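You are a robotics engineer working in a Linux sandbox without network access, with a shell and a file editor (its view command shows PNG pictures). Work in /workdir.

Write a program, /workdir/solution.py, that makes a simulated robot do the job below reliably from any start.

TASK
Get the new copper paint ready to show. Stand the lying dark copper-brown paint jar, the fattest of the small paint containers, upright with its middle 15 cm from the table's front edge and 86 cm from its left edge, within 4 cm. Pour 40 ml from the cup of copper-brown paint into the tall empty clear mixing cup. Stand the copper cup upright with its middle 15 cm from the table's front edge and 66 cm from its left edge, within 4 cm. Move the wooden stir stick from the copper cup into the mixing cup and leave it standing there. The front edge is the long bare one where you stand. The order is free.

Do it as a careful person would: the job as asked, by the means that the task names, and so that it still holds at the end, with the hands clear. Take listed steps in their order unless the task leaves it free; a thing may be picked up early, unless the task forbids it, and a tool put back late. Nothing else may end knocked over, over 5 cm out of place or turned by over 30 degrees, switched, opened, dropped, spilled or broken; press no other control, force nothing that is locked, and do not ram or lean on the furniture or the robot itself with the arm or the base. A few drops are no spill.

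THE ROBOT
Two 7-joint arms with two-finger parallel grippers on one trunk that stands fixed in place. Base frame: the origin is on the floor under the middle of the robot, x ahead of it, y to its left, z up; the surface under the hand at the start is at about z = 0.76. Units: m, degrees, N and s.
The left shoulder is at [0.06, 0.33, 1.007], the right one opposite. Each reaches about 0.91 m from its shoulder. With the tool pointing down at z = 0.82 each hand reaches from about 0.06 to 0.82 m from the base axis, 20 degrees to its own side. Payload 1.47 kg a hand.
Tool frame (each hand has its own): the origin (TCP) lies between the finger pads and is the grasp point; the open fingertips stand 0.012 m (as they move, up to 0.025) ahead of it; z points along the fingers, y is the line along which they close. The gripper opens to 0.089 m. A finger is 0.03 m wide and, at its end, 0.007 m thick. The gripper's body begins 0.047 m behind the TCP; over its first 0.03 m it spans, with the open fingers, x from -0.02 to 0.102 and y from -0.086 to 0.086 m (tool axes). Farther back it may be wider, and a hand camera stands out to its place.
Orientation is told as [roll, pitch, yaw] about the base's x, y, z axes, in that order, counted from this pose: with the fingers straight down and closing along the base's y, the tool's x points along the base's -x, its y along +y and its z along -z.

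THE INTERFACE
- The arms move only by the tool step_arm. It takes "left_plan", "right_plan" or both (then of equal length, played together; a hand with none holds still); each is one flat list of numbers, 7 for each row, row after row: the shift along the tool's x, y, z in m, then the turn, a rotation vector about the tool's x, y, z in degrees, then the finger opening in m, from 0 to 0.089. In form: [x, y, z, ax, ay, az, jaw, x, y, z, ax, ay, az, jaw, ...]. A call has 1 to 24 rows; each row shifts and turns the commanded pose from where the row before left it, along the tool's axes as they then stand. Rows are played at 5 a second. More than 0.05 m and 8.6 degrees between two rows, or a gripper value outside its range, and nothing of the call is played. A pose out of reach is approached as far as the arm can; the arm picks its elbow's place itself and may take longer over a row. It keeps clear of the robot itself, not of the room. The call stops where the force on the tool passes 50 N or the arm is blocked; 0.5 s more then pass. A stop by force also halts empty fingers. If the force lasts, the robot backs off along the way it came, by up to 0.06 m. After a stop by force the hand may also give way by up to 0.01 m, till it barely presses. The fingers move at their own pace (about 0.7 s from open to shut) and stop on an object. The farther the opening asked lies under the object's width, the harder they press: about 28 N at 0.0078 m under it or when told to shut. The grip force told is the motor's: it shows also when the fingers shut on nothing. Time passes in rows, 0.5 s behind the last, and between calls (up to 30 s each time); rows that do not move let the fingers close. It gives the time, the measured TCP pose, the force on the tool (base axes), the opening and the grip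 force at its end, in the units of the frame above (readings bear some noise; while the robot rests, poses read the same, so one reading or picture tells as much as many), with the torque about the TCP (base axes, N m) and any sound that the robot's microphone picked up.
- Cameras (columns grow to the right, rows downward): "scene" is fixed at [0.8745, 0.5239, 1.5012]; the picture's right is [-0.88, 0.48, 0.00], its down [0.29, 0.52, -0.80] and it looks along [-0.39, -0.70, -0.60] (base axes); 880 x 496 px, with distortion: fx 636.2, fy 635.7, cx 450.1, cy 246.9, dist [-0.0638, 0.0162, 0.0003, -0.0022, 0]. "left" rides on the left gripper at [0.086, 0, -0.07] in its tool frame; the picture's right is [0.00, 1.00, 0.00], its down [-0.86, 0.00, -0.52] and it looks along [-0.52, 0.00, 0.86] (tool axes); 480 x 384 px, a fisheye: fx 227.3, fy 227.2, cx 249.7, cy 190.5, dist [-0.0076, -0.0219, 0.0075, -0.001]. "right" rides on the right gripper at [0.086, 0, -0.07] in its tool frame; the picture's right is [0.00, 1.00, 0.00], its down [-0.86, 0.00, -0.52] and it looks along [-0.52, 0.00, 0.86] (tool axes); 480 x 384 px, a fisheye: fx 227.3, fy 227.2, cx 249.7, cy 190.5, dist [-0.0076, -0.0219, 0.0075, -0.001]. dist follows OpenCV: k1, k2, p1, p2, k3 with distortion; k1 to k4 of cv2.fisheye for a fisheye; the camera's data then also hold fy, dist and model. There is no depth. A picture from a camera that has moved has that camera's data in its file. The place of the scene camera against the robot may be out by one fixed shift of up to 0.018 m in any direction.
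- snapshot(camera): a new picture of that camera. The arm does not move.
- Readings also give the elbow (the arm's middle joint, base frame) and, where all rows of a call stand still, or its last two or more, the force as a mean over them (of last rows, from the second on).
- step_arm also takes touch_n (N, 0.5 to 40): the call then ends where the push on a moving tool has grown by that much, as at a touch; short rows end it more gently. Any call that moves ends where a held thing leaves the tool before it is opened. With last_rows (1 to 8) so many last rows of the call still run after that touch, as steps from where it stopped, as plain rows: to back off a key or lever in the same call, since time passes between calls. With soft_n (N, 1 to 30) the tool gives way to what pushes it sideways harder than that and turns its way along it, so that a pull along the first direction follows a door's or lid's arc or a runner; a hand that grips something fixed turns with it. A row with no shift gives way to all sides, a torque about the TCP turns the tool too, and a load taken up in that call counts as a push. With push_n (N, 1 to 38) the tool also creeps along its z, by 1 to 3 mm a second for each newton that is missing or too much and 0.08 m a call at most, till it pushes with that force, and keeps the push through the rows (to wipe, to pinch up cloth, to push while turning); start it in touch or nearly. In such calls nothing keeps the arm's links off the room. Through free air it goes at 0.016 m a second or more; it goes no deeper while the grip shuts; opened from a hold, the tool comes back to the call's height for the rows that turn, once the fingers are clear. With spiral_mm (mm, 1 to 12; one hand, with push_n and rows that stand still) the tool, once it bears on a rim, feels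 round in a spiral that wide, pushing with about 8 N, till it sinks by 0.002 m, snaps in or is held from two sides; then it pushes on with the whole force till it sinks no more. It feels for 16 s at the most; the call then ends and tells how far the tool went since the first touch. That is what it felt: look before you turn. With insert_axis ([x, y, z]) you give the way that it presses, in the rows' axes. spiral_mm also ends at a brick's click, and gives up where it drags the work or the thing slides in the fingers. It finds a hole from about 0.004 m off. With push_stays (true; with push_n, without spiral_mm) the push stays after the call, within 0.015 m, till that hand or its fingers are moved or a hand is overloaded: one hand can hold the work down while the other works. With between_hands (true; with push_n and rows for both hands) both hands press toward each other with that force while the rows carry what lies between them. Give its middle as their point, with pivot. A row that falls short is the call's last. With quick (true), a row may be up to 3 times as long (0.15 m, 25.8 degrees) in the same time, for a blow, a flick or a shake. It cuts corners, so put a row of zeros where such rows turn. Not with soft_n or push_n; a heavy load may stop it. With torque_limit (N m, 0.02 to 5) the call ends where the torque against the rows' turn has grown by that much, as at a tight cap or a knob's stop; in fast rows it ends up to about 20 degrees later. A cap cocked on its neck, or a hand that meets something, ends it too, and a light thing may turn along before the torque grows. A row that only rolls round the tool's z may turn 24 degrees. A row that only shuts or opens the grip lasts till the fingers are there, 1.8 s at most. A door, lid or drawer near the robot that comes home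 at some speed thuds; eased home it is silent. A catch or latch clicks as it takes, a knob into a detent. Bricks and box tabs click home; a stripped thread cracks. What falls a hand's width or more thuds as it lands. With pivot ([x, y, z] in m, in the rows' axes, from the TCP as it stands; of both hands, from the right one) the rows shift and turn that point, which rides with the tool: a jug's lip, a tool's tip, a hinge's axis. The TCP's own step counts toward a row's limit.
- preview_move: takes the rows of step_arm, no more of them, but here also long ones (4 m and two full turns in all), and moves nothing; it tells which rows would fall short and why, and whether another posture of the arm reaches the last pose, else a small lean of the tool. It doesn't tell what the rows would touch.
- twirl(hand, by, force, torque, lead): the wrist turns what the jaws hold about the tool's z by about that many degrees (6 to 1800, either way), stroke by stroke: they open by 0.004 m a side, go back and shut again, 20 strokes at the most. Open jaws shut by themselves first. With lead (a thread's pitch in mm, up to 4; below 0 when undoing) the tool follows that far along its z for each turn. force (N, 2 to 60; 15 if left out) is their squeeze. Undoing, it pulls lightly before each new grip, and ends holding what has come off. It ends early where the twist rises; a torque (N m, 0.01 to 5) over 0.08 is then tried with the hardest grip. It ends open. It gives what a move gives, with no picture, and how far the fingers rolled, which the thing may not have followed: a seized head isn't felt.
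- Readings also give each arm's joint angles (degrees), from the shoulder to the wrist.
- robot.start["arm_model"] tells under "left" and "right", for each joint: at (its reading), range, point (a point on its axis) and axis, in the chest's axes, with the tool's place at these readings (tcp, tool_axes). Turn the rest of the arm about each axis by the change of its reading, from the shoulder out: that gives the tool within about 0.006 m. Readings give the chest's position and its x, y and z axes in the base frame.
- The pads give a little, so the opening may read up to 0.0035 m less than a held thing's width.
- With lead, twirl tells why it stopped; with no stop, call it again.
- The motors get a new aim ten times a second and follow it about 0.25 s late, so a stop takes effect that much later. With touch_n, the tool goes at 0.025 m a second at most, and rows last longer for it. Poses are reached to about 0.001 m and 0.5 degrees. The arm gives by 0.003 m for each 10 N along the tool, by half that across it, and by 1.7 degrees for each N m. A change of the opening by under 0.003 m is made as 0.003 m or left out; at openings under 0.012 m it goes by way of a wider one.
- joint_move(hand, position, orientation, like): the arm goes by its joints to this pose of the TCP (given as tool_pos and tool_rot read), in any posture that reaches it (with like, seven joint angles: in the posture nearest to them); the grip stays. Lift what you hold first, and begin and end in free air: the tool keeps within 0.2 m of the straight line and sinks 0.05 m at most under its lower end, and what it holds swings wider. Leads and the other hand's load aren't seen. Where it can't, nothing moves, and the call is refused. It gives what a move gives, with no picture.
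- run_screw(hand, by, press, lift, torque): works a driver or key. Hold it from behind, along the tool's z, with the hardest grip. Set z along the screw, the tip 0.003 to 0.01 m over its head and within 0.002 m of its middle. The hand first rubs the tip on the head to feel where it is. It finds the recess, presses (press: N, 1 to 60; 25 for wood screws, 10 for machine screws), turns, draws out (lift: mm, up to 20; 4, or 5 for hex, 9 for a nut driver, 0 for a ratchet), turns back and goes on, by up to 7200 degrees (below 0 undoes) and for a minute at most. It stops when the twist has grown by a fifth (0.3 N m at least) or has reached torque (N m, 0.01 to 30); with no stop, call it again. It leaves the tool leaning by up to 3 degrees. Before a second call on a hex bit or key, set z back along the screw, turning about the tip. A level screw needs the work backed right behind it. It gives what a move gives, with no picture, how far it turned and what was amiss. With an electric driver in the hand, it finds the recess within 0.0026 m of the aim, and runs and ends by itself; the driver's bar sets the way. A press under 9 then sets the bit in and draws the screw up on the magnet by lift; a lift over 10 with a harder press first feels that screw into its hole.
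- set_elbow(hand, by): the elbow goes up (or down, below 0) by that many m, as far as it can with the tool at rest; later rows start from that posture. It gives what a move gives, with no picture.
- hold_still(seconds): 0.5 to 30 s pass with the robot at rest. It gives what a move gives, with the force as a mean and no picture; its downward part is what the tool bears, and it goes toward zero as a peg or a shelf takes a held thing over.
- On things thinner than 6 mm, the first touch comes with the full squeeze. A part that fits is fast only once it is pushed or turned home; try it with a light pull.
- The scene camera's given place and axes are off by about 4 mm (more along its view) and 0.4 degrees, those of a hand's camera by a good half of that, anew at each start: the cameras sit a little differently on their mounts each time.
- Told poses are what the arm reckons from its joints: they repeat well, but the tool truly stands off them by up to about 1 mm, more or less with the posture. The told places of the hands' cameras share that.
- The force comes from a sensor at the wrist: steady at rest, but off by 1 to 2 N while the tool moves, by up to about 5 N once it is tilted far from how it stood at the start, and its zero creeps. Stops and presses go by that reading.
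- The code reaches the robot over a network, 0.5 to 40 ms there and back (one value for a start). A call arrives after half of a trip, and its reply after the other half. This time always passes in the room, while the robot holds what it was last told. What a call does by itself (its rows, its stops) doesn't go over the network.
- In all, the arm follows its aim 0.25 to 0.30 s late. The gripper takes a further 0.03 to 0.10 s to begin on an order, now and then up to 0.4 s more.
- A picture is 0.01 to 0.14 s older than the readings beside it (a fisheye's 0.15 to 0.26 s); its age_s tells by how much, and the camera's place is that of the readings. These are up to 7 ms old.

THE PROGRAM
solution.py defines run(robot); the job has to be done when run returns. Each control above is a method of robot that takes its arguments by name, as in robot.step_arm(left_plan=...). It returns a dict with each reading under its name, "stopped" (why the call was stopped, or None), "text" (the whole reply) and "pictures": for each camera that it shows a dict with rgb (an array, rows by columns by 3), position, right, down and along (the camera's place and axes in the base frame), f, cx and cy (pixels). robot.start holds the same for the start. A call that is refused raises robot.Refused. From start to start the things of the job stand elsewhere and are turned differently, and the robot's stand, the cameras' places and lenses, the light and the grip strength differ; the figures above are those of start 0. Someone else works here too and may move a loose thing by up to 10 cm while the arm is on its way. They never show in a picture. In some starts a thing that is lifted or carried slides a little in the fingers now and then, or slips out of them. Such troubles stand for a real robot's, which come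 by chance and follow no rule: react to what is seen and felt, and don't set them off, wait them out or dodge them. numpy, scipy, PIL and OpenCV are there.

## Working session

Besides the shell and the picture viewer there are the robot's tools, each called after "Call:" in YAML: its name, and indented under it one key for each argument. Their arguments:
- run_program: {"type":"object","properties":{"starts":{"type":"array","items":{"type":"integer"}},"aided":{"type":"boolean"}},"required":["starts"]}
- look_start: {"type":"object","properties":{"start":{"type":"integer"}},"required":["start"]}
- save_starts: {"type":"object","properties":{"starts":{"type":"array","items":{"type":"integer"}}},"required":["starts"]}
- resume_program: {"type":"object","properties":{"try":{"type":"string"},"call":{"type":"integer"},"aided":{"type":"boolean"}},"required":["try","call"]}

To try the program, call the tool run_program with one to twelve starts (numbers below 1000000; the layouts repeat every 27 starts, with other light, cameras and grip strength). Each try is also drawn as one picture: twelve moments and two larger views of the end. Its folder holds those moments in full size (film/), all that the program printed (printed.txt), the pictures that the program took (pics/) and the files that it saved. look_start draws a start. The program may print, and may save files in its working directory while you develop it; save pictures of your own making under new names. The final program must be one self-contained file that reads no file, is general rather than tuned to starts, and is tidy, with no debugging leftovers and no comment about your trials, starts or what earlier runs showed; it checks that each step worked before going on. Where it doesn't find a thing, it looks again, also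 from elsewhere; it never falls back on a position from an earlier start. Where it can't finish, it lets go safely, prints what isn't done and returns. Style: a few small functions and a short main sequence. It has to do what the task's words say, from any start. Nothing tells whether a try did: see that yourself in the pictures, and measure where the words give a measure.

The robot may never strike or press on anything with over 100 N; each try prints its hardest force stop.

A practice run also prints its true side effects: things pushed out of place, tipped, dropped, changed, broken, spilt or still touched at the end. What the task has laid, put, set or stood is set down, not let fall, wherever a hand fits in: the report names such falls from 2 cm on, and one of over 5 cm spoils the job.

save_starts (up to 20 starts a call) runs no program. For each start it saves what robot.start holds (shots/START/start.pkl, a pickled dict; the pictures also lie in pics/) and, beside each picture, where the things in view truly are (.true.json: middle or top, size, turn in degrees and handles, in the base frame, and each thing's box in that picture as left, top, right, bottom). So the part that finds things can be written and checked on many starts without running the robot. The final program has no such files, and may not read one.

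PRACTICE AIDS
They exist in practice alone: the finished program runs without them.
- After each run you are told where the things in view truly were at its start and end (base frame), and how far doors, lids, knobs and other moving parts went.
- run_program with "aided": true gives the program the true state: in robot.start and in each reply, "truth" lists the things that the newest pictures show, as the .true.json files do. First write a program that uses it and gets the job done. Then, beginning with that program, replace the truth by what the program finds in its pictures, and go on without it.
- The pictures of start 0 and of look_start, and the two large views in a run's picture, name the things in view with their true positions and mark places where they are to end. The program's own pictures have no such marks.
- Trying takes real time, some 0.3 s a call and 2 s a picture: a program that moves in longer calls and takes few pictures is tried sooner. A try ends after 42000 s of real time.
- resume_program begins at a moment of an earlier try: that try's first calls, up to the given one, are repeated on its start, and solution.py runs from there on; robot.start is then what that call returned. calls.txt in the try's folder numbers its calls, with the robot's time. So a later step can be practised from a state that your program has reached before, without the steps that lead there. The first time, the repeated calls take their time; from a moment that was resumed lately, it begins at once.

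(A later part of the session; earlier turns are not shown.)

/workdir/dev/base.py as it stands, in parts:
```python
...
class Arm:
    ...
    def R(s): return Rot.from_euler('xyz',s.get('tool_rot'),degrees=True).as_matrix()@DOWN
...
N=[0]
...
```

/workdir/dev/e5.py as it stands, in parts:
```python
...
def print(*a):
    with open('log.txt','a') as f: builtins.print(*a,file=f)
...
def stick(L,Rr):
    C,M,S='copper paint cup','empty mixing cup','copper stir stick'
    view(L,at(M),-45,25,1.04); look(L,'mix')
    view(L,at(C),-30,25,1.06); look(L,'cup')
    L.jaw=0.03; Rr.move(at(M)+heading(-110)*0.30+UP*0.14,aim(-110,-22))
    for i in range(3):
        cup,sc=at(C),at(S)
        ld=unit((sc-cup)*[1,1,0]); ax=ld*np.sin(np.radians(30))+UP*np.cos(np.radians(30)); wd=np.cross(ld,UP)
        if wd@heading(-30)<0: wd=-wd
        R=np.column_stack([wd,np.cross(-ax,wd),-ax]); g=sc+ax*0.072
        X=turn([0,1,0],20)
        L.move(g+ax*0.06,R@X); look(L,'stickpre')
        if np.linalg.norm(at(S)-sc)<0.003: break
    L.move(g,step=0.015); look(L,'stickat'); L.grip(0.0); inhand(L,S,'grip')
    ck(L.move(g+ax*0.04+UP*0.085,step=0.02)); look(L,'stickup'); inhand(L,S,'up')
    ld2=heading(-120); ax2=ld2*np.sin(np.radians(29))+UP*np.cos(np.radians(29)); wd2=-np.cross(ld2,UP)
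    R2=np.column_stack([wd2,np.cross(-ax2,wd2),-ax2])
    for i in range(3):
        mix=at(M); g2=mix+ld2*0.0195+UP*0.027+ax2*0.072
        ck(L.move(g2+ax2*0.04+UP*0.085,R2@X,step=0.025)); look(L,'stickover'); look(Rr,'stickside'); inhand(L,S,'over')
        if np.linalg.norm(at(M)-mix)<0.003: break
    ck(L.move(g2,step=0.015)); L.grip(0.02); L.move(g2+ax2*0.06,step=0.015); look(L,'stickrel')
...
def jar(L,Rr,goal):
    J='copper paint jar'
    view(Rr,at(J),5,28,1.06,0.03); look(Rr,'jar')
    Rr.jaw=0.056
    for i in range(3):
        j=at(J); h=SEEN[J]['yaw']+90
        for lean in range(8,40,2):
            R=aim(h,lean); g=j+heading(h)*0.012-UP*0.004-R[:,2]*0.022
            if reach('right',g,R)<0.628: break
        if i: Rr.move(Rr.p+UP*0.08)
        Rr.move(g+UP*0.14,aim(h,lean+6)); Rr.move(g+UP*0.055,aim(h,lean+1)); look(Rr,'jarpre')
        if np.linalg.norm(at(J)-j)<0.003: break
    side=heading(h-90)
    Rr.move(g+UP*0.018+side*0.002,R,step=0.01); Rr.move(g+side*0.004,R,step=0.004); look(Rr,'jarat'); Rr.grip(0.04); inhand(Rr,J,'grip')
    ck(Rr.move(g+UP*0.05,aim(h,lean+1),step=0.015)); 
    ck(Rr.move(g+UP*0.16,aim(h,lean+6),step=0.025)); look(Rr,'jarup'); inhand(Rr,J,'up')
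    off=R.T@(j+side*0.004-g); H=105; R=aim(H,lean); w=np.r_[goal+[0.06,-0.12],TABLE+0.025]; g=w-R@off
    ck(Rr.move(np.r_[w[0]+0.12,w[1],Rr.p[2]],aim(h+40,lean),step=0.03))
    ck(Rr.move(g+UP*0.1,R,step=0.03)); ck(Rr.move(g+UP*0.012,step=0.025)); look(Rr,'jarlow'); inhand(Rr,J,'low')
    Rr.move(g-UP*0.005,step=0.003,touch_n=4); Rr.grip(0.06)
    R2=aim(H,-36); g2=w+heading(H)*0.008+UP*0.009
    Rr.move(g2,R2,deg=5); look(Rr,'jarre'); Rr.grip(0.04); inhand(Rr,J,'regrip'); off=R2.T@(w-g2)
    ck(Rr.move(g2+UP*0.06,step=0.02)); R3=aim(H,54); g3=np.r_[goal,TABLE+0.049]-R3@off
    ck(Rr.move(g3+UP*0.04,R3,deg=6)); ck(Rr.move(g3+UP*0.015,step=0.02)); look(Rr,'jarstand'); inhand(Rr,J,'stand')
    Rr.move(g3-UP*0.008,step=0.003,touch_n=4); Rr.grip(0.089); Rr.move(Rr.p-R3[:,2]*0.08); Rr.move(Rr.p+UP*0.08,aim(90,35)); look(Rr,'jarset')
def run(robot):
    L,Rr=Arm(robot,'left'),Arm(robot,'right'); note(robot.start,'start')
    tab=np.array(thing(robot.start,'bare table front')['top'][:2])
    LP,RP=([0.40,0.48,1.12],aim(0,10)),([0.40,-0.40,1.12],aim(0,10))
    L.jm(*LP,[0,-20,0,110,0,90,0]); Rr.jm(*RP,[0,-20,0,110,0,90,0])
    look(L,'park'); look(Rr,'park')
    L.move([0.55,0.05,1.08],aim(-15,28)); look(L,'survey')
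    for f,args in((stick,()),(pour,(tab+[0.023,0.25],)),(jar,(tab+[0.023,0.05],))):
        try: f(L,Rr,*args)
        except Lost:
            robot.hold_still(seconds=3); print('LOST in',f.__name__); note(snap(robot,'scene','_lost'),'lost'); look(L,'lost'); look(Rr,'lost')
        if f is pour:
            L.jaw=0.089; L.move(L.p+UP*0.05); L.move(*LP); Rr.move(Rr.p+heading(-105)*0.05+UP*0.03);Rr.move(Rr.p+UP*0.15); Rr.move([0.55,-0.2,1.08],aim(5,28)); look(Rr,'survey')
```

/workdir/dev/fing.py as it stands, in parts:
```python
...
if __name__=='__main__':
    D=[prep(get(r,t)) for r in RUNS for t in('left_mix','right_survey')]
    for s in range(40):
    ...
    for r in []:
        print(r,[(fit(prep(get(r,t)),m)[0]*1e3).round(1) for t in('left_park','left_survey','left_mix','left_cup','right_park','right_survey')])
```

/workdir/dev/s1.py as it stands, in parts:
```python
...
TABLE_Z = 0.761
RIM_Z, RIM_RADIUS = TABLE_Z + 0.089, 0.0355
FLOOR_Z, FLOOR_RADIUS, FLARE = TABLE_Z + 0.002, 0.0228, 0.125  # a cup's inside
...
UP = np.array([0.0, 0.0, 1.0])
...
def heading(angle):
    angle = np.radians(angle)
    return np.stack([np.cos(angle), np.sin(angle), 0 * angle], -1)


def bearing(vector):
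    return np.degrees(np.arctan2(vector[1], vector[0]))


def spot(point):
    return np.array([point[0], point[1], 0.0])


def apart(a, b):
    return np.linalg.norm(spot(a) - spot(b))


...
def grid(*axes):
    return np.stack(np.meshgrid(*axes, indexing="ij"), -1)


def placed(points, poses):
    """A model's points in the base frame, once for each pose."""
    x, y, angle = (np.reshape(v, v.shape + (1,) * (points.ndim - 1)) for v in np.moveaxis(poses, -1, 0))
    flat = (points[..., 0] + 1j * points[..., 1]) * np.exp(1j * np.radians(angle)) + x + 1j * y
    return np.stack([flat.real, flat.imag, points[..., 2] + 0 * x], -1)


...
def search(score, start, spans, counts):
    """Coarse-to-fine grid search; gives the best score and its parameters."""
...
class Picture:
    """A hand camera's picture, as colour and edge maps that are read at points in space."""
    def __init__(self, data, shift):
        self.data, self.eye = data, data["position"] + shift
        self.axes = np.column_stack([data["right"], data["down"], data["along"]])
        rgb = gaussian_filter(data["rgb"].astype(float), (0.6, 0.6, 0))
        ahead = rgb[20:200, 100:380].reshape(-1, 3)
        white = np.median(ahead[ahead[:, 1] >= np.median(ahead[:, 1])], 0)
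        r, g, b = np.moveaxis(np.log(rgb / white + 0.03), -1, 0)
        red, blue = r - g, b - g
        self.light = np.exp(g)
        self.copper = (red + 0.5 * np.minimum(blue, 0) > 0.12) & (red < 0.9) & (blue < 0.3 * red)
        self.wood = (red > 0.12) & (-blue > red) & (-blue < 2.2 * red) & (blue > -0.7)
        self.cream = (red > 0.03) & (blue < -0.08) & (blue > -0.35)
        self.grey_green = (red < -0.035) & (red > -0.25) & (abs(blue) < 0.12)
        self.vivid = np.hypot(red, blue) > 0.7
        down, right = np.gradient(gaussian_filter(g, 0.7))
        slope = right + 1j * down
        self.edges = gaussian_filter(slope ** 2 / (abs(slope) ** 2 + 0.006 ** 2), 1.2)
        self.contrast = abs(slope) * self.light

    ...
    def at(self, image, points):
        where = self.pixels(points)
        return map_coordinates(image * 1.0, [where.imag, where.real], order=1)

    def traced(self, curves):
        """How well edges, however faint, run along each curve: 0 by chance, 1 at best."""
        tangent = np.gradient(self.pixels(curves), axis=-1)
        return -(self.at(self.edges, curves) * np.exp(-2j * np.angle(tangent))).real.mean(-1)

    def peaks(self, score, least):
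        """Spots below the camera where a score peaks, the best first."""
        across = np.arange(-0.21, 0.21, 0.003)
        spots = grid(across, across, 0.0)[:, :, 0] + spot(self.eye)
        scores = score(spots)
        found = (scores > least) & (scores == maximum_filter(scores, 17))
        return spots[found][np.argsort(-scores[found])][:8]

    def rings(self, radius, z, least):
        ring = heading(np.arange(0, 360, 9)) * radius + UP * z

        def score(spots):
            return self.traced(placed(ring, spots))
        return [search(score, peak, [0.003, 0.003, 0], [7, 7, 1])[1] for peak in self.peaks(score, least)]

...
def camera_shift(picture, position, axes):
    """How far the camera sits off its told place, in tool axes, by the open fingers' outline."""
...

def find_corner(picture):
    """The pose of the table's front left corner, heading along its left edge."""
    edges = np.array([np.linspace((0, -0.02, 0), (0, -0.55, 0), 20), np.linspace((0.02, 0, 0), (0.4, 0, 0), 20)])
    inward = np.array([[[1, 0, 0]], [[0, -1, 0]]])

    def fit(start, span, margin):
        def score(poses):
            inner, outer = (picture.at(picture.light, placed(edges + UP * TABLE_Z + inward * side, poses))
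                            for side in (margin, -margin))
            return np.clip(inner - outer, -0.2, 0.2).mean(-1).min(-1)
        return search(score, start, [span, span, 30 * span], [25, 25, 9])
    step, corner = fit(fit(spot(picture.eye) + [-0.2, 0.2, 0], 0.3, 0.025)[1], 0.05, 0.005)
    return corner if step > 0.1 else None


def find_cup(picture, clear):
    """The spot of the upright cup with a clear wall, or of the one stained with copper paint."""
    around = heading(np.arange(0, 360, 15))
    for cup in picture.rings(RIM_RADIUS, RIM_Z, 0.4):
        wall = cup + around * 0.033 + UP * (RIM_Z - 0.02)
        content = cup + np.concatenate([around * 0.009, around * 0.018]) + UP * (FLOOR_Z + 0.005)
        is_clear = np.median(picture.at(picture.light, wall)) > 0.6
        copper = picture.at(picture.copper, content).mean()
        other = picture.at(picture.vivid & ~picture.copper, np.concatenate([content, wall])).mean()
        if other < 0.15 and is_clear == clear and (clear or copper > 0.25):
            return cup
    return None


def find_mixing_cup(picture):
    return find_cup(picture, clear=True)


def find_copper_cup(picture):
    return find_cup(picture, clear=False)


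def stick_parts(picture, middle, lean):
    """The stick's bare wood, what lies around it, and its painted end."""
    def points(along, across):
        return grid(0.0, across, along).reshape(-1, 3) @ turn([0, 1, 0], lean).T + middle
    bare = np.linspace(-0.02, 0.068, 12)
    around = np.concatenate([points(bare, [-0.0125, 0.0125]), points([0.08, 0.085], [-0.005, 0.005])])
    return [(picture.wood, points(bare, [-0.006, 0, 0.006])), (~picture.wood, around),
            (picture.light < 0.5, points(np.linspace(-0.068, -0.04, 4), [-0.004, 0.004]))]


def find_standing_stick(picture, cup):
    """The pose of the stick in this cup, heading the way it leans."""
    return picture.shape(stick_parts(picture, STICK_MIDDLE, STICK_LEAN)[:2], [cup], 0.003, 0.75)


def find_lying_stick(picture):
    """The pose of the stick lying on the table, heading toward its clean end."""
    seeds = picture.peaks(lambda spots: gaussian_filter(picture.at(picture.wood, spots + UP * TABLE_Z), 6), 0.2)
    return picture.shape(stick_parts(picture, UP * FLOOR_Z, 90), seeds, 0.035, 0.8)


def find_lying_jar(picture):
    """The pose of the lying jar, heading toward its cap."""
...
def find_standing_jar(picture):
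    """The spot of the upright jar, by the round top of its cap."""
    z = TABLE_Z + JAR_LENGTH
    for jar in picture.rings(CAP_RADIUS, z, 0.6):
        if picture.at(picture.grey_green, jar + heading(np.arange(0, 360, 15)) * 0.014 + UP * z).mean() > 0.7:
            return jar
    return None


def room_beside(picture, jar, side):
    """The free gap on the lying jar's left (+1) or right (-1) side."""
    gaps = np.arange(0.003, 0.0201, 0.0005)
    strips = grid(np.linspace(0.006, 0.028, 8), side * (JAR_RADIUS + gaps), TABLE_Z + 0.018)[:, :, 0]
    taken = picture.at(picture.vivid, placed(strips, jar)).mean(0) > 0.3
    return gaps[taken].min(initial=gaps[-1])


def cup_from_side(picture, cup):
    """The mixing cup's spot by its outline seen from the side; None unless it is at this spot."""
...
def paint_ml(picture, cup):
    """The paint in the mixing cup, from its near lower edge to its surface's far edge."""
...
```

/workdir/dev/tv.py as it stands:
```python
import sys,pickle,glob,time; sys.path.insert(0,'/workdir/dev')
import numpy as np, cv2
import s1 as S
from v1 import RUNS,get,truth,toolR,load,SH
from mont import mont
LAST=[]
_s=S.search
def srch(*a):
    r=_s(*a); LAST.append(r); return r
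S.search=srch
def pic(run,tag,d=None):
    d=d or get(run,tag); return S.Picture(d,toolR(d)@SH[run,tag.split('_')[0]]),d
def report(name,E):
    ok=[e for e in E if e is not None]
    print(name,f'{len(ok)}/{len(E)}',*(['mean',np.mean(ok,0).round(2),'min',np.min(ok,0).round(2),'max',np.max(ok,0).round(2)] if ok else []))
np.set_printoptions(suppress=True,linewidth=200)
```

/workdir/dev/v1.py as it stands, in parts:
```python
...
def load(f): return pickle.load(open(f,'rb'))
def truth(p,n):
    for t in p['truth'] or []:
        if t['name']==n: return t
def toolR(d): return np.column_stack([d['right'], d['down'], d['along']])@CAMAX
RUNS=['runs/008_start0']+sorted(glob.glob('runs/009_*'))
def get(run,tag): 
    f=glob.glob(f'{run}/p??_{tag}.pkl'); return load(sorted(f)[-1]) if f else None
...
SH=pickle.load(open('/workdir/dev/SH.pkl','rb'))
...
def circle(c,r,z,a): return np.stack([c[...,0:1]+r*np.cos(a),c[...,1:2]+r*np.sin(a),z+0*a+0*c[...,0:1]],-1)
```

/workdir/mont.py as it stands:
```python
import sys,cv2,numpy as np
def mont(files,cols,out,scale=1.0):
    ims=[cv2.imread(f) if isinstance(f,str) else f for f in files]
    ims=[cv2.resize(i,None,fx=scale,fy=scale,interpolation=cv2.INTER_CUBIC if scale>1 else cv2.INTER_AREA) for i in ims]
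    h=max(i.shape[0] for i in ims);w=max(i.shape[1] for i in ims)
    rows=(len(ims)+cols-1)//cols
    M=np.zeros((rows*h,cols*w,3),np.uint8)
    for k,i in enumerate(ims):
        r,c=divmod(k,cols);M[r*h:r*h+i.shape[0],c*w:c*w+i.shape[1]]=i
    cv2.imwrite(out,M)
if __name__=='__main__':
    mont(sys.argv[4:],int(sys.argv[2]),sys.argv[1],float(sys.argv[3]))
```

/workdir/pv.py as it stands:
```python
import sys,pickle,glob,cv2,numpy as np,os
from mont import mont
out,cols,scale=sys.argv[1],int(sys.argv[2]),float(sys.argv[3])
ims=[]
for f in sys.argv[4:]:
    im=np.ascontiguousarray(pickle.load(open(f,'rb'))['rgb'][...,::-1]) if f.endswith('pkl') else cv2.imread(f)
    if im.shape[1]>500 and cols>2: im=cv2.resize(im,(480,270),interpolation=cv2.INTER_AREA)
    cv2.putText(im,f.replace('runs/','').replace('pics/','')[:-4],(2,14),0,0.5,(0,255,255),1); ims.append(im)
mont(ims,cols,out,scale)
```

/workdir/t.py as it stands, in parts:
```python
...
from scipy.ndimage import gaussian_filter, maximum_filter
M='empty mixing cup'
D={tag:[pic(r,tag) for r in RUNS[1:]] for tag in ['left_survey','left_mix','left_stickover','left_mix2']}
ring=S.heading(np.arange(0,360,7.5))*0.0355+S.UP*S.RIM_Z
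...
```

```bash
cd /workdir; python - <<'EOF'
s=open('dev/s1.py').read()
def rep(a,b):
    global s
    assert s.count(a)==1,a
    s=s.replace(a,b)
rep("np.gradient(gaussian_filter(g, 0.7))","np.gradient(g)")
rep("self.edges = gaussian_filter(slope ** 2 / (abs(slope) ** 2 + 0.006 ** 2), 1.2)","self.edges = gaussian_filter(slope ** 2, 1.5) / (gaussian_filter(abs(slope) ** 2, 1.5) + 0.005 ** 2)")
rep('''"""How well edges, however faint, run along each curve: 0 by chance, 1 at best."""''','''"""How well edges, however faint, run along most of each curve: 1 at best."""''')
rep("return -(self.at(self.edges, curves) * np.exp(-2j * np.angle(tangent))).real.mean(-1)",
"""along = -(self.at(self.edges, curves) * np.exp(-2j * np.angle(tangent))).real
        return np.percentile(along, [20, 30, 40, 50], axis=-1).mean(0)""")
rep("maximum_filter(scores, 17)","maximum_filter(scores, 29)")
a=s.index("def find_corner"); b=s.index("def stick_parts")
s=s[:a]+'''def find_corner(picture):
    """The pose of the table's front left corner, heading along its left edge."""
    edges = np.array([np.linspace((0, -0.02, 0), (0, -0.55, 0), 20), np.linspace((0.02, 0, 0), (0.4, 0, 0), 20)])
    inward = np.array([[[1, 0, 0]], [[0, -1, 0]]])

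    def fit(start, span, margin):
        def score(poses):
            inner, outer = (picture.at(picture.light, placed(edges + UP * TABLE_Z + inward * side, poses))
                            for side in (margin, -margin))
            return np.sqrt(np.maximum((inner - outer).mean(-1), 0).prod(-1))
        return search(score, start, [span, span, 8], [25, 25, 11])
    rough = fit(spot(picture.eye) + [-0.2, 0.2, 0], 0.3, 0.025)[1]
    contrast, corner = fit(rough, 0.05, 0.005)
    return corner if contrast > 0.15 else None


def find_mixing_cup(picture):
    """The spot of the upright cup whose wall is clear."""
    for cup in picture.rings(RIM_RADIUS, RIM_Z, 0.5):
        if np.median(picture.at(picture.light, cup + circle(0.031, RIM_Z - 0.03))) > 0.68:
            return cup
    return None


def find_copper_cup(picture):
    """The spot of the upright cup that has copper paint in it and a stained wall."""
    def copper(cup):
        stained = np.median(picture.at(picture.light, cup + circle(0.031, RIM_Z - 0.03))) < 0.55
        return stained * picture.at(picture.copper, cup + circle(0.015, FLOOR_Z + 0.005)).mean()
    cup = max(picture.rings(RIM_RADIUS, RIM_Z, 0.5), key=copper, default=None)
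    return cup if cup is not None and copper(cup) > 0.4 else None


def cup_stands_at(picture, cup):
    return any(apart(ring, cup) < 0.007 for ring in picture.rings(RIM_RADIUS, RIM_Z, 0.3))


'''+s[b:]
rep('''        ring = heading(np.arange(0, 360, 9)) * radius + UP * z

        def score(spots):
            return self.traced(placed(ring, spots))''','''        """The spots of level rings of this radius at this height, the clearest first."""
        def score(spots):
            return self.traced(placed(circle(radius, z), spots))''')
rep('''def placed(points''','''def circle(radius, z):
    return heading(np.arange(0, 360, 9)) * radius + UP * z


def placed(points''')
rep("jar + heading(np.arange(0, 360, 15)) * 0.014 + UP * z","jar + circle(0.014, z)")
rep("[np.argsort(-scores[found])][:8]","[np.argsort(-scores[found])]")
open('dev/s1.py','w').write(s)
EOF
cat > dev/t1.py <<'EOF'
import sys; sys.path.insert(0,'dev')
from tv import *
E=[]
for r in RUNS:
    p,d=pic(r,'left_park'); c=S.find_corner(p); t=np.array(truth(get(r,'left_survey'),'bare table front')['top'])+[-0.127,0.91,0]
    E.append(None if c is None else np.r_[(c-t)[:2]*1e3,c[2],LAST[-1][0],(S.placed(np.array([[0.15,-0.86,0]]),c)[0]-t-[0.15,-0.86,0])[:2]*1e3])
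report('corner',E)
E=[]
for r in RUNS:
  for tag in('left_park','right_park','left_survey','right_survey'):
    d=get(r,tag); R=toolR(d); E.append((S.camera_shift(S.Picture(d,0),d['position']-R@[0.0856,0,-0.0709],R)-SH[r,tag.split('_')[0]])*1e3)
report('shift',E)
M,C='empty mixing cup','copper paint cup'
for tag,n in [('left_survey',M),('left_mix',M),('left_stickover',M),('left_mix2',M),('right_survey',M),('left_survey',C),('left_mix',C),('left_cup',C),('left_stickpre',C),('left_cup2',C),('left_cuppre',C),('left_cupset',C)]:
    E=[];t0=time.time();st=0
    for r in RUNS[1:]:
        p,d=pic(r,tag); LAST.clear(); c=(S.find_mixing_cup if n==M else S.find_copper_cup)(p); t=truth(d,n)
        if t: E.append(None if c is None else np.r_[(c-t['centre'])[:2]*1e3,[s for s,q in LAST if q is c]]); st+=S.cup_stands_at(p,t['centre'])
    report(f'{tag} {n} stands {st}',E)
EOF
cat > dev/t2.py <<'EOF'
import sys; sys.path.insert(0,'dev')
from tv import *
M,C,K,J='empty mixing cup','copper paint cup','copper stir stick','copper paint jar'
for tag,n in [('left_cup',C),('left_survey',C),('left_mix2',M),('left_cup2',C),('left_mix',M),('left_cupset',C)]:
    E=[];Q=[]
    for r in RUNS[1:]:
        p,d=pic(r,tag); c=np.array(truth(d,n)['centre']); s=S.find_standing_stick(p,S.spot(c)); Q.append(LAST[-1][0])
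        E.append(None if s is None else np.r_[(s-c)[:2]*1e3,s[2],truth(d,K)['yaw']])
    report(f'stick {tag} {min(Q):.2f}-{max(Q):.2f}',E)
for tag in ['left_survey','right_survey','right_jar','right_jarpre','right_jarre','right_jarset','left_cupset','left_cup2']:
    E=[];Q=[];U=[];t0=time.time()
    for r in RUNS[1:]:
        p,d=pic(r,tag); t=truth(d,J) or dict(centre=[0,0,0],yaw=0); LAST.clear(); s=S.find_lying_jar(p); Q.append(max([0]+[a for a,b in (LAST if s is None else LAST[:-1])]))
        E.append(None if s is None else np.r_[(s-t['centre'])[:2]*1e3,s[2]-t['yaw']-90,S.room_beside(p,s,1)*1e3,S.room_beside(p,s,-1)*1e3])
        LAST.clear(); s=S.find_standing_jar(p); U.append(None if s is None else np.r_[(s-t['centre'])[:2]*1e3,[a for a,q in LAST if q is s]])
        l=S.find_lying_stick(p)
        if l is not None: print('lying stick?',r,tag,l,LAST[-1][0])
    report(f'jar {tag} {min(Q):.2f}-{max(Q):.2f} {(time.time()-t0)/12:.1f}s',E); report('   standing',U)
E=[];Q=[]
for r in RUNS[1:]:
    o=[]
    for f in glob.glob(r+'/p??_right_gauge.pkl')+sorted(glob.glob(r+'/p??_right_t??.pkl'))[3:]+glob.glob(r+'/p??_right_poured.pkl'):
        p,d=pic(r,'right_',load(f)); c=S.spot(truth(d,M)['centre']); s=S.cup_from_side(p,c); E.append(None if s is None else np.r_[(s-c)[:2]*1e3,LAST[-1][0]])
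        o.append(round(S.paint_ml(p,c if s is None else s),1))
    for k in range(12): 
        q=S.cup_from_side(p,c+S.heading(k*30)*(0.02+0.02*(k%3))); Q.append(None if q is None else LAST[-1][0])
    print(r,*o)
report('side',E); report('side false',Q)
EOF
python dev/t1.py & python dev/t2.py > v/t2.txt; wait; cat v/t2.txt
```

```text
corner 13/13 mean [ 1.   -1.5   0.08  0.46  2.13 -1.3 ] min [-0.75 -3.31 -0.17  0.43 -0.17 -2.85] max [ 3.92 -0.27  0.29  0.5   4.86 -0.12]
shift 52/52 mean [-0.13  0.11 -0.65] min [-5.14 -0.1  -6.51] max [ 0.65  3.38 -0.08]
left_survey empty mixing cup stands 12 12/12 mean [ 1.13 -0.09  0.75] min [-2.45 -2.93  0.67] max [3.4  1.88 0.82]
left_mix empty mixing cup stands 12 12/12 mean [ 0.42 -0.38  0.88] min [-1.02 -2.66  0.85] max [2.42 3.88 0.92]
left_stickover empty mixing cup stands 12 12/12 mean [ 1.95 -0.34  0.6 ] min [-1.64 -3.22  0.53] max [5.12 2.46 0.69]
left_mix2 empty mixing cup stands 12 12/12 mean [0.17 1.01 0.78] min [-1.56 -1.69  0.73] max [3.25 3.33 0.84]
right_survey empty mixing cup stands 6 8/12 mean [  2.17 -11.52   0.71] min [ -1.52 -51.73   0.51] max [7.94 2.7  0.84]
left_survey copper paint cup stands 12 12/12 mean [  2.19 -21.88   0.84] min [   0.44 -282.97    0.66] max [4.05 4.17 0.89]
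left_mix copper paint cup stands 12 9/12 mean [-2.04 -1.47  0.71] min [-3.41 -4.62  0.65] max [-0.59  0.46  0.78]
left_cup copper paint cup stands 12 12/12 mean [1.72 2.08 0.87] min [-0.56  0.32  0.86] max [4.07 3.37 0.89]
left_stickpre copper paint cup stands 12 1/12 mean [0.63 2.44 0.82] min [0.63 2.44 0.82] max [0.63 2.44 0.82]
left_cup2 copper paint cup stands 12 12/12 mean [0.95 2.46 0.9 ] min [ 0.09 -1.53  0.88] max [1.74 4.33 0.93]
left_cuppre copper paint cup stands 12 0/12
left_cupset copper paint cup stands 12 12/12 mean [1.33 1.95 0.89] min [-0.03  0.12  0.87] max [2.54 3.95 0.91]
stick left_cup 1.00-1.00 12/12 mean [  -1.18    2.8    98.88 -169.  ] min [  -2.76    1.18   97.99 -169.  ] max [   0.49    4.29  100.05 -169.  ]
stick left_survey 0.93-0.99 12/12 mean [   0.47    3.16   99.78 -169.  ] min [  -1.35    0.04   97.72 -169.  ] max [   1.9     4.65  103.8  -169.  ]
stick left_mix2 1.00-1.00 12/12 mean [  -2.83   -0.37 -119.7   147.83] min [  -4.84   -2.67 -121.99  146.  ] max [  -0.27    1.18 -118.16  150.  ]
stick left_cup2 0.41-0.49 0/12
stick left_mix 0.00-0.40 0/12
stick left_cupset 0.00-0.00 0/12
lying stick? runs/009_start1 left_survey [ 0.68219238  0.09159182 81.04058273] 0.7902345519159523
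lying stick? runs/009_start10 left_survey [ 0.68127832  0.03660172 78.83038502] 0.7032631239498636
lying stick? runs/009_start2 left_survey [ 0.68402902  0.21820667 85.79812695] 0.9193036495751714
lying stick? runs/009_start22 left_survey [ 0.68396648  0.15494861 81.30280957] 0.8657610581203515
lying stick? runs/009_start25 left_survey [ 0.68180499  0.02861958 77.74401665] 0.7209222841362665
lying stick? runs/009_start3 left_survey [ 0.68156568  0.09389497 78.6805411 ] 0.8055149384930125
lying stick? runs/009_start4 left_survey [ 0.68543591  0.09147423 81.04058273] 0.8001664518736432
lying stick? runs/009_start5 left_survey [ 0.68351548  0.03599926 77.4817898 ] 0.6918798349468575
lying stick? runs/009_start6 left_survey [ 0.68454946  0.08838874 82.23933403] 0.8044592594421823
lying stick? runs/009_start7 left_survey [ 0.7434818   0.15743928 73.68574402] 0.8810065226694354
lying stick? runs/009_start8 left_survey [ 0.68191083  0.09191825 80.02913632] 0.7968241091054752
lying stick? runs/009_start9 left_survey [ 0.68179814  0.091312   81.45265349] 0.7964074678480076
jar left_survey 0.76-0.88 0.4s 12/12 mean [-39.11  80.12 -41.79  12.04  16.38] min [-130.52   -2.4  -173.71    3.      9.  ] max [  4.17 250.87  30.55  20.    20.  ]
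   standing 0/12
lying stick? runs/009_start1 right_survey [   0.46277316   -0.05746851 -162.14360042] 0.7297315280221552
lying stick? runs/009_start10 right_survey [ 0.69098465 -0.03270058 75.23413111] 0.6240907055503442
lying stick? runs/009_start2 right_survey [ 0.68950707 -0.09310889 81.22788762] 0.0
lying stick? runs/009_start22 right_survey [ 0.70724134 -0.03664465 66.48074922] 0.8929448803856507
lying stick? runs/009_start25 right_survey [ 0.69322428 -0.04035982 74.65972945] 0.6354822793349236
lying stick? runs/009_start3 right_survey [ 0.69586607  0.03266685 77.144641  ] 0.9968088979929128
lying stick? runs/009_start4 right_survey [ 0.69507961  0.02945521 77.03225806] 0.7777781224799859
lying stick? runs/009_start5 right_survey [ 0.6944864  -0.03757487 74.70967742] 0.7292994673726044
lying stick? runs/009_start7 right_survey [   0.76407251   -0.12636412 -115.30489074] 0.8037625678581594
lying stick? runs/009_start8 right_survey [ 0.69481027  0.02827428 77.76899063] 1.0
lying stick? runs/009_start9 right_survey [ 0.69221384  0.03115966 76.84495317] 0.9997142552570163
jar right_survey 0.75-0.91 0.5s 12/12 mean [-2.49  0.4   0.01 10.79 12.79] min [ -31.2    -1.88 -179.25    5.5     9.5 ] max [  5.1    3.21 179.25  20.    15.  ]
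   standing 0/12
lying stick? runs/009_start1 right_jar [  0.6328896   -0.21180005 135.2591051 ] 0.9286175152241571
lying stick? runs/009_start10 right_jar [  0.63219874  -0.25998667 137.95629553] 0.9345031484547344
lying stick? runs/009_start2 right_jar [  0.63068658  -0.1108776  138.71800208] 0.8043007936262412
lying stick? runs/009_start22 right_jar [  0.63275556  -0.16124319 137.28199792] 0.8327845237054675
lying stick? runs/009_start25 right_jar [  0.6322687   -0.26353812 136.24557752] 0.9320422007790523
lying stick? runs/009_start3 right_jar [  0.63491989  -0.211963   137.16961498] 0.9381127479238554
lying stick? runs/009_start4 right_jar [  0.63569469  -0.2150988  135.2591051 ] 0.9301872708830016
lying stick? runs/009_start5 right_jar [  0.63403253  -0.26418382 136.00832466] 0.9364209901396344
lying stick? runs/009_start6 right_jar [  0.63874172  -0.21602204 136.00832466] 0.9272050508077176
lying stick? runs/009_start7 right_jar [  0.69118846  -0.16672504 137.16961498] 0.8349255505990807
lying stick? runs/009_start8 right_jar [  0.64074523  -0.21509489 136.00832466] 0.8043343588807143
lying stick? runs/009_start9 right_jar [  0.63752852  -0.21816238 136.90738814] 0.9395791078586182
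jar right_jar 0.92-0.95 0.3s 12/12 mean [ 2.1   1.24 -0.02  7.46 14.62] min [ 0.73 -0.82 -1.34  3.   13.  ] max [ 4.24  3.29  1.47  9.   16.5 ]
   standing 0/12
lying stick? runs/009_start1 right_jarpre [ 0.67033487 -0.35996131 48.22476587] 0.8224918614730341
lying stick? runs/009_start10 right_jarpre [ 0.65753954 -0.42413008 44.84079084] 0.8075913630955053
lying stick? runs/009_start8 right_jarpre [ 0.65296187 -0.37640584 45.67741935] 0.821255671398312
jar right_jarpre 0.89-0.94 0.3s 12/12 mean [-0.64  0.57 -0.4   8.71 14.46] min [-1.34 -0.79 -1.53  8.   13.5 ] max [ 0.68  1.67  0.77 12.   16.  ]
   standing 0/12
jar right_jarre 0.25-0.50 0.2s 0/12
   standing 0/12
jar right_jarset 0.00-0.55 0.3s 0/12
   standing 12/12 mean [-1.04 -0.82  0.89] min [-2.14 -2.27  0.87] max [0.06 0.88 0.91]
lying stick? runs/009_start4 left_cupset [  0.58868876  -0.14685    118.12695109] 0.8094145492643571
lying stick? runs/009_start7 left_cupset [  0.64456681  -0.10052756 121.16129032] 0.8117639080366427
jar left_cupset 0.42-0.60 0.3s 0/12
   standing 1/12 mean [-248.81  162.98    0.62] min [-248.81  162.98    0.62] max [-248.81  162.98    0.62]
lying stick? runs/009_start25 left_cup2 [   0.5162111    -0.15743745 -128.96566077] 0.6917634022679116
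lying stick? runs/009_start5 left_cup2 [   0.50104781   -0.14168996 -129.82726327] 0.6823428732228247
lying stick? runs/009_start9 left_cup2 [ 0.45739504 -0.14495973 38.77211238] 0.677781377897788
jar left_cup2 0.74-0.83 0.3s 12/12 mean [-132.99  240.54 -125.83   20.     20.  ] min [-141.02  235.71 -147.16   20.     20.  ] max [-129.28  244.08 -120.39   20.     20.  ]
   standing 0/12
runs/009_start1 0.0 0.0 0.0 0.0 13.3 23.9 34.4 42.9 50.1
runs/009_start10 0.0 0.0 0.0 7.4 19.8 28.5 39.2 41.3
runs/009_start2 0.0 0.0 0.0 0.0 13.3 19.1 28.9 37.2 41.3
runs/009_start22 0.0 0.0 0.0 4.3 15.4 25.4 34.8 44.2 48.0
runs/009_start25 0.0 0.0 3.3 15.1 26.9 36.4 46.7 49.2
runs/009_start3 0.0 0.0 0.0 0.0 0.0 11.5 20.2 31.6 36.4 40.8
runs/009_start4 0.0 0.0 6.0 16.9 28.5 42.5 50.9 54.0
runs/009_start5 0.0 0.0 7.0 19.1 30.8 41.3 49.2 50.9
runs/009_start6 0.0 0.0 0.0 5.7 20.9 28.9 38.4 48.0 51.4
runs/009_start7 0.0 0.0 0.0 15.4 24.3 36.8 47.1 50.9
runs/009_start8 0.0 0.0 0.0 0.0 12.9 22.0 32.0 40.4 44.6
runs/009_start9 0.0 0.0 0.0 0.0 1.6 15.1 24.3 32.4 42.1 43.7
side 102/105 mean [ 0.31 -2.1   0.75] min [-2.89 -7.86  0.6 ] max [3.25 4.58 0.85]
side false 0/144
```

```bash
cd /workdir; cat > t.py <<'EOF'
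import sys; sys.path.insert(0,'dev')
from tv import *
import matplotlib; matplotlib.use('Agg'); import matplotlib.pyplot as plt
M='empty mixing cup'
fig,ax=plt.subplots(2,3,figsize=(18,9))
for a,r in zip(ax.flat,RUNS[1::2]):
    p0,d0=pic(r,'right_gauge'); p,d=pic(r,'right_poured'); cup=S.spot(truth(d,M)['centre'])
    H=np.arange(-0.006,0.036,0.0001)
    def prof(p,img,angles):
        arc=S.heading(S.bearing(p.eye-cup)+angles)
        return p.at(img,cup+S.UP*S.FLOOR_Z+arc*S.FLOOR_RADIUS+H[:,None,None]*(arc*S.FLARE+S.UP)).mean(-1)
    n,f=np.arange(-30,31,3),np.r_[125:150:2,211:236:2]
    rg=d['rgb'][...,0]*1.0-d['rgb'][...,1]
    a.plot(H*1e3,prof(p,rg,n),'r',H*1e3,prof(p,rg,f),'m',H*1e3,prof(p,d['rgb'][...,1],n)-60,'g',H*1e3,prof(p,d['rgb'][...,1],f)-60,'c',H*1e3,prof(p0,d0['rgb'][...,1],n)-60,'k',H*1e3,prof(p,p.copper,n)*20,'r:',H*1e3,prof(p,p.copper,f)*20,'m:'); a.grid(); a.set_xticks(np.arange(-6,36,2)); a.set_title(r)
plt.tight_layout(); plt.savefig('v/a.png',dpi=90)
EOF
python t.py || echo fail; D=runs/009_start4; python pv.py v/b.png 4 1 $D/p*jarup.pkl $D/p*jarlow.pkl $D/p*jarre.pkl $D/p*jarstand.pkl; ls $D/film
```

```text
fail
00_0s.png
01_13s.png
02_33s.png
03_44s.png
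04_59s.png
05_73s.png
06_93s.png
07_101s.png
08_113s.png
09_128s.png
10_155s.png
11_167s.pngTraceback (most recent call last):
  File "/workdir/t.py", line 3, in <module>
    import matplotlib; matplotlib.use('Agg'); import matplotlib.pyplot as plt
    ^^^^^^^^^^^^^^^^^
ModuleNotFoundError: No module named 'matplotlib'
```

View /workdir/v/a.png

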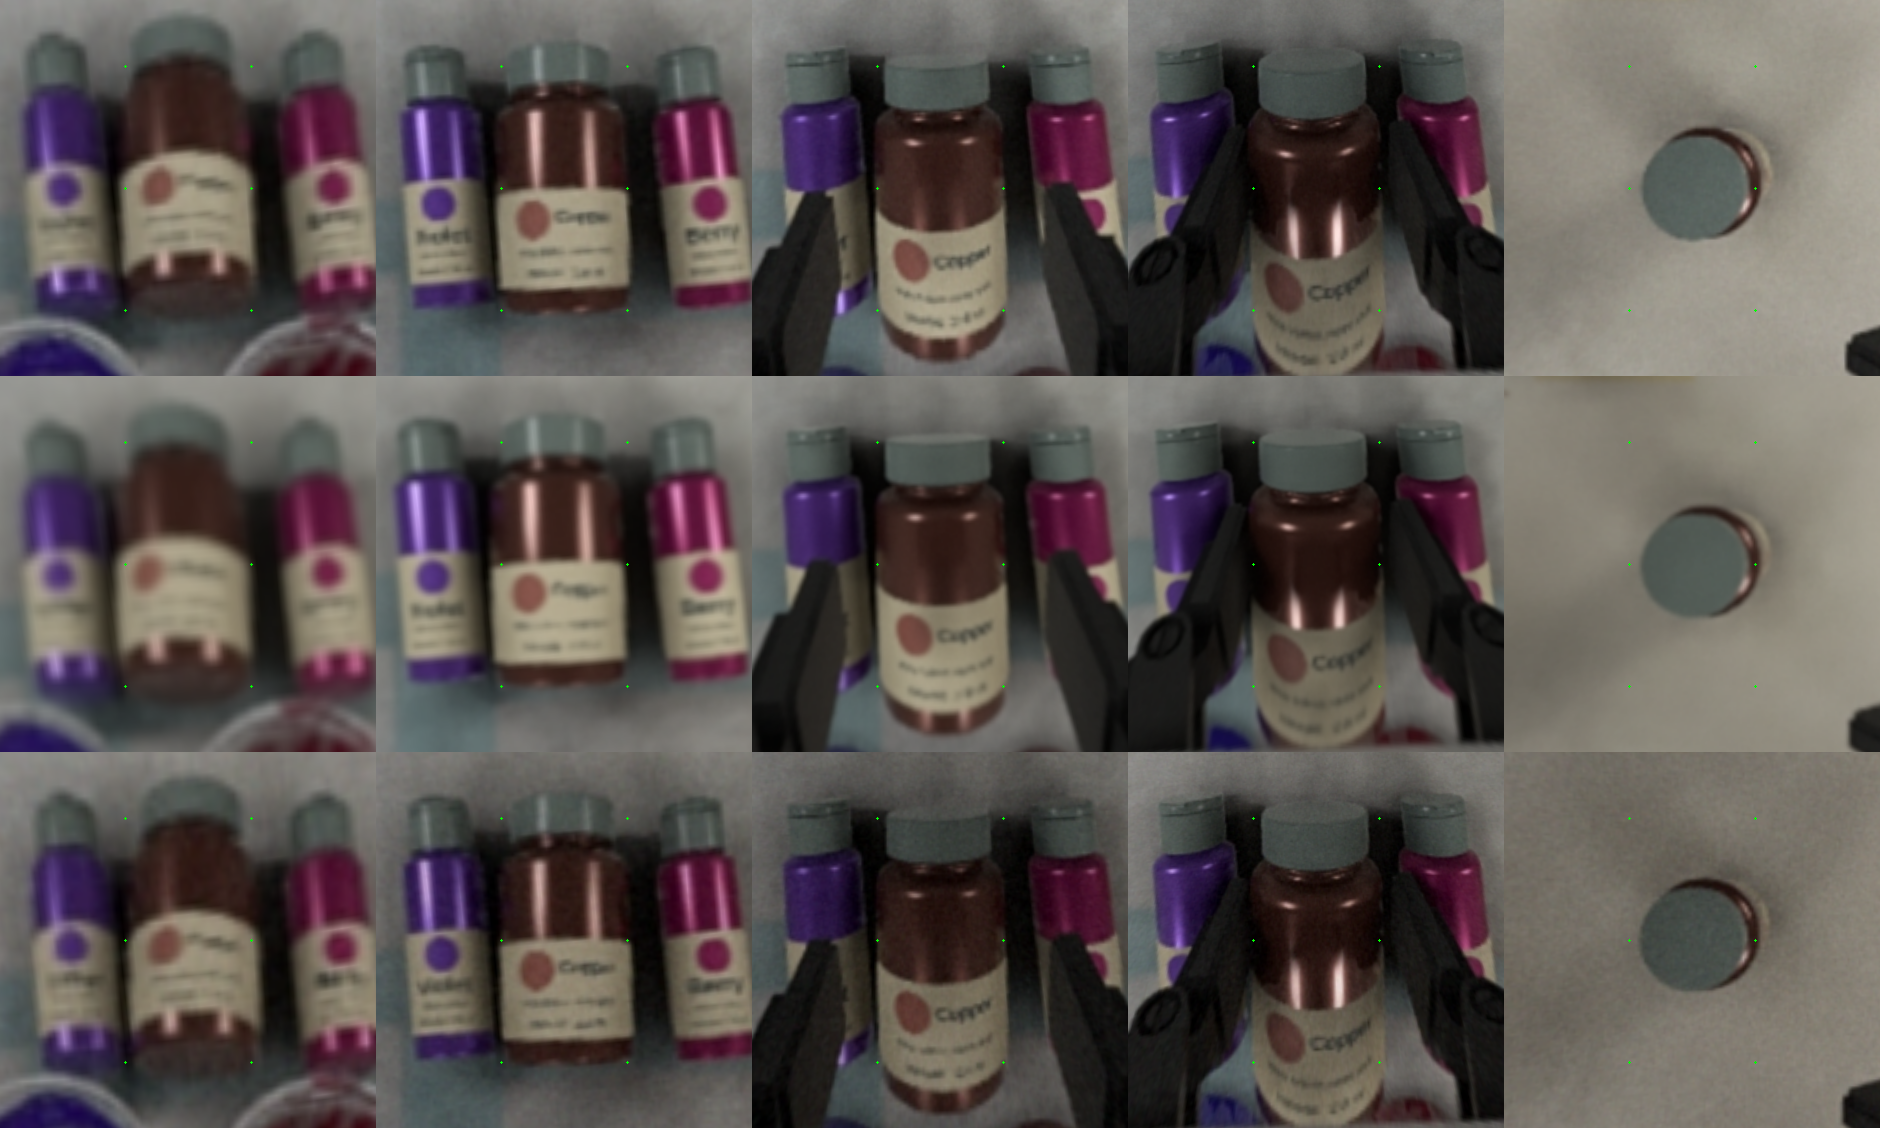

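View /workdir/v/b.png

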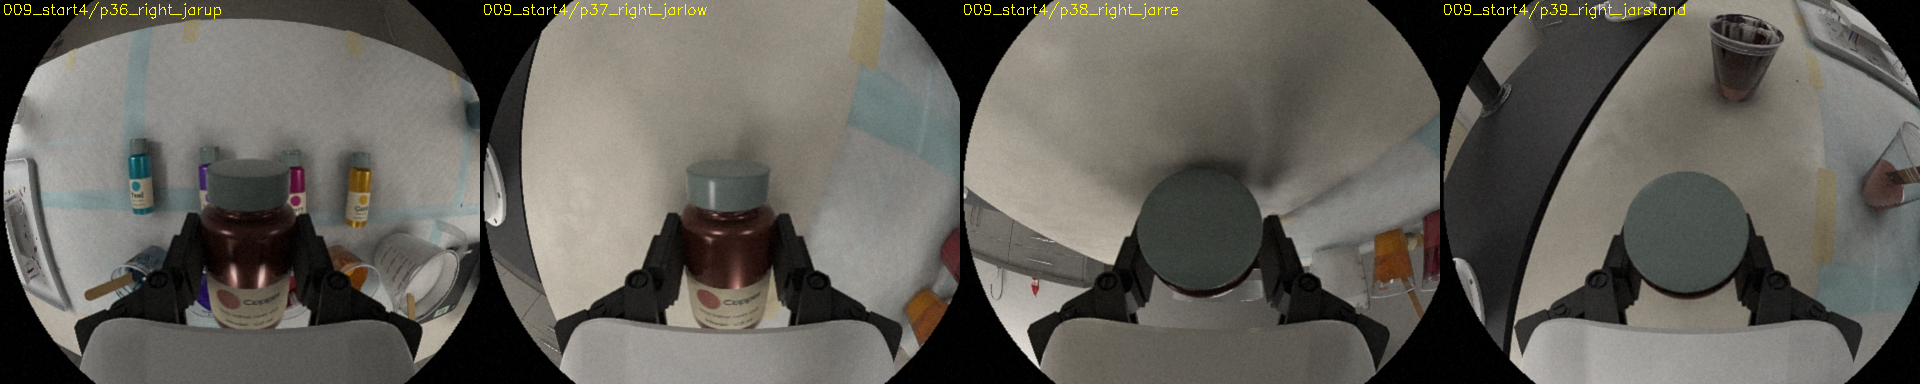

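```bash
cd /workdir; cat > t.py <<'EOF'
import sys; sys.path.insert(0,'dev')
from tv import *
M='empty mixing cup'
A=[];B=[]
for r in RUNS[1:]:
    p0,d0=pic(r,'right_gauge'); p,d=pic(r,'right_poured'); cup=S.spot(truth(d,M)['centre'])
    H=np.arange(-0.006,0.036,0.0001)
    def prof(p,img,angles):
        arc=S.heading(S.bearing(p.eye-cup)+angles)
        return p.at(img,cup+S.UP*S.FLOOR_Z+arc*S.FLOOR_RADIUS+H[:,None,None]*(arc*S.FLARE+S.UP)).mean(-1)
    n,f=np.arange(-30,31,3),np.r_[125:150:2,211:236:2]
    rg=d['rgb'][...,0]*1.0-d['rgb'][...,1]; N,F=prof(p,rg,n),prof(p,rg,f)
    i=(N[20:]-N[:-20])[:100].argmax()+10; j=(F[:-20]-F[20:]).argmax()+10
    E=prof(p0,d0['rgb'][...,1],n); k=(E[:-16]-E[16:])[:80].argmax()+8
    A.append([H[i]*1e3,H[j]*1e3,H[k]*1e3,H[prof(p,p.copper,n)>.55].min()*1e3,H[prof(p,p.copper,f)>.55].max()*1e3])
    B.append([N[i-30:i+60:5],prof(p,d['rgb'][...,1],n)[i-30:i+60:5],E[i-30:i+60:5],F[j-50:j+40:5],prof(p,d['rgb'][...,1],f)[j-50:j+40:5]])
print(np.round(A,1),np.mean(A,0)); print(np.mean(B,0).round(0))
d=get(RUNS[1],'right_jarset'); 
a=cv2.imread('runs/009_start4/film/11_167s.png'); print(a.shape)
mont(['runs/009_start4/film/11_167s.png',sorted(glob.glob('runs/009_start1/film/11*'))[0]],2,'v/a.png')
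EOF
python t.py
```

```text
[[ 1.4 27.7  1.   1.4 27.4]
 [ 1.1 25.2 -0.3  1.1 25. ]
 [ 1.4 24.7  0.4  1.2 24.7]
 [ 1.6 28.   0.6  1.7 27.4]
 [ 1.7 29.4  0.4  1.9 29.5]
 [ 1.3 25.3  1.1  1.6 25.2]
 [ 1.1 29.4 -1.   0.6 29.7]
 [ 1.5 30.   0.8  1.5 29.9]
 [ 1.  27.9  0.7  0.2 29.1]
 [ 0.5 26.9 -0.6 -0.1 27.5]
 [ 1.6 26.1  2.1  1.8 25.8]
 [ 2.1 27.4  1.1  2.4 27.4]] [ 1.35833333 27.33333333  0.525       1.275      27.38333333]
[[ -0.   0.   1.   3.   5.   8.  11.  15.  18.  20.  21.  22.  22.  23.  23.  23.  23.  23.]
 [ 84.  82.  79.  76.  72.  67.  63.  59.  56.  55.  54.  55.  55.  55.  56.  56.  56.  57.]
 [123. 120. 116. 108.  99.  90.  81.  76.  73.  73.  75.  80.  86.  91.  96.  99. 101. 102.]
 [ 27.  27.  27.  28.  28.  28.  28.  27.  24.  21.  17.  13.   9.   6.   5.   3.   3.   3.]
 [ 87.  87.  86.  85.  84.  82.  80.  78.  81.  89. 102. 117. 128. 135. 138. 139. 139. 137.]]
(400, 640, 3)
```

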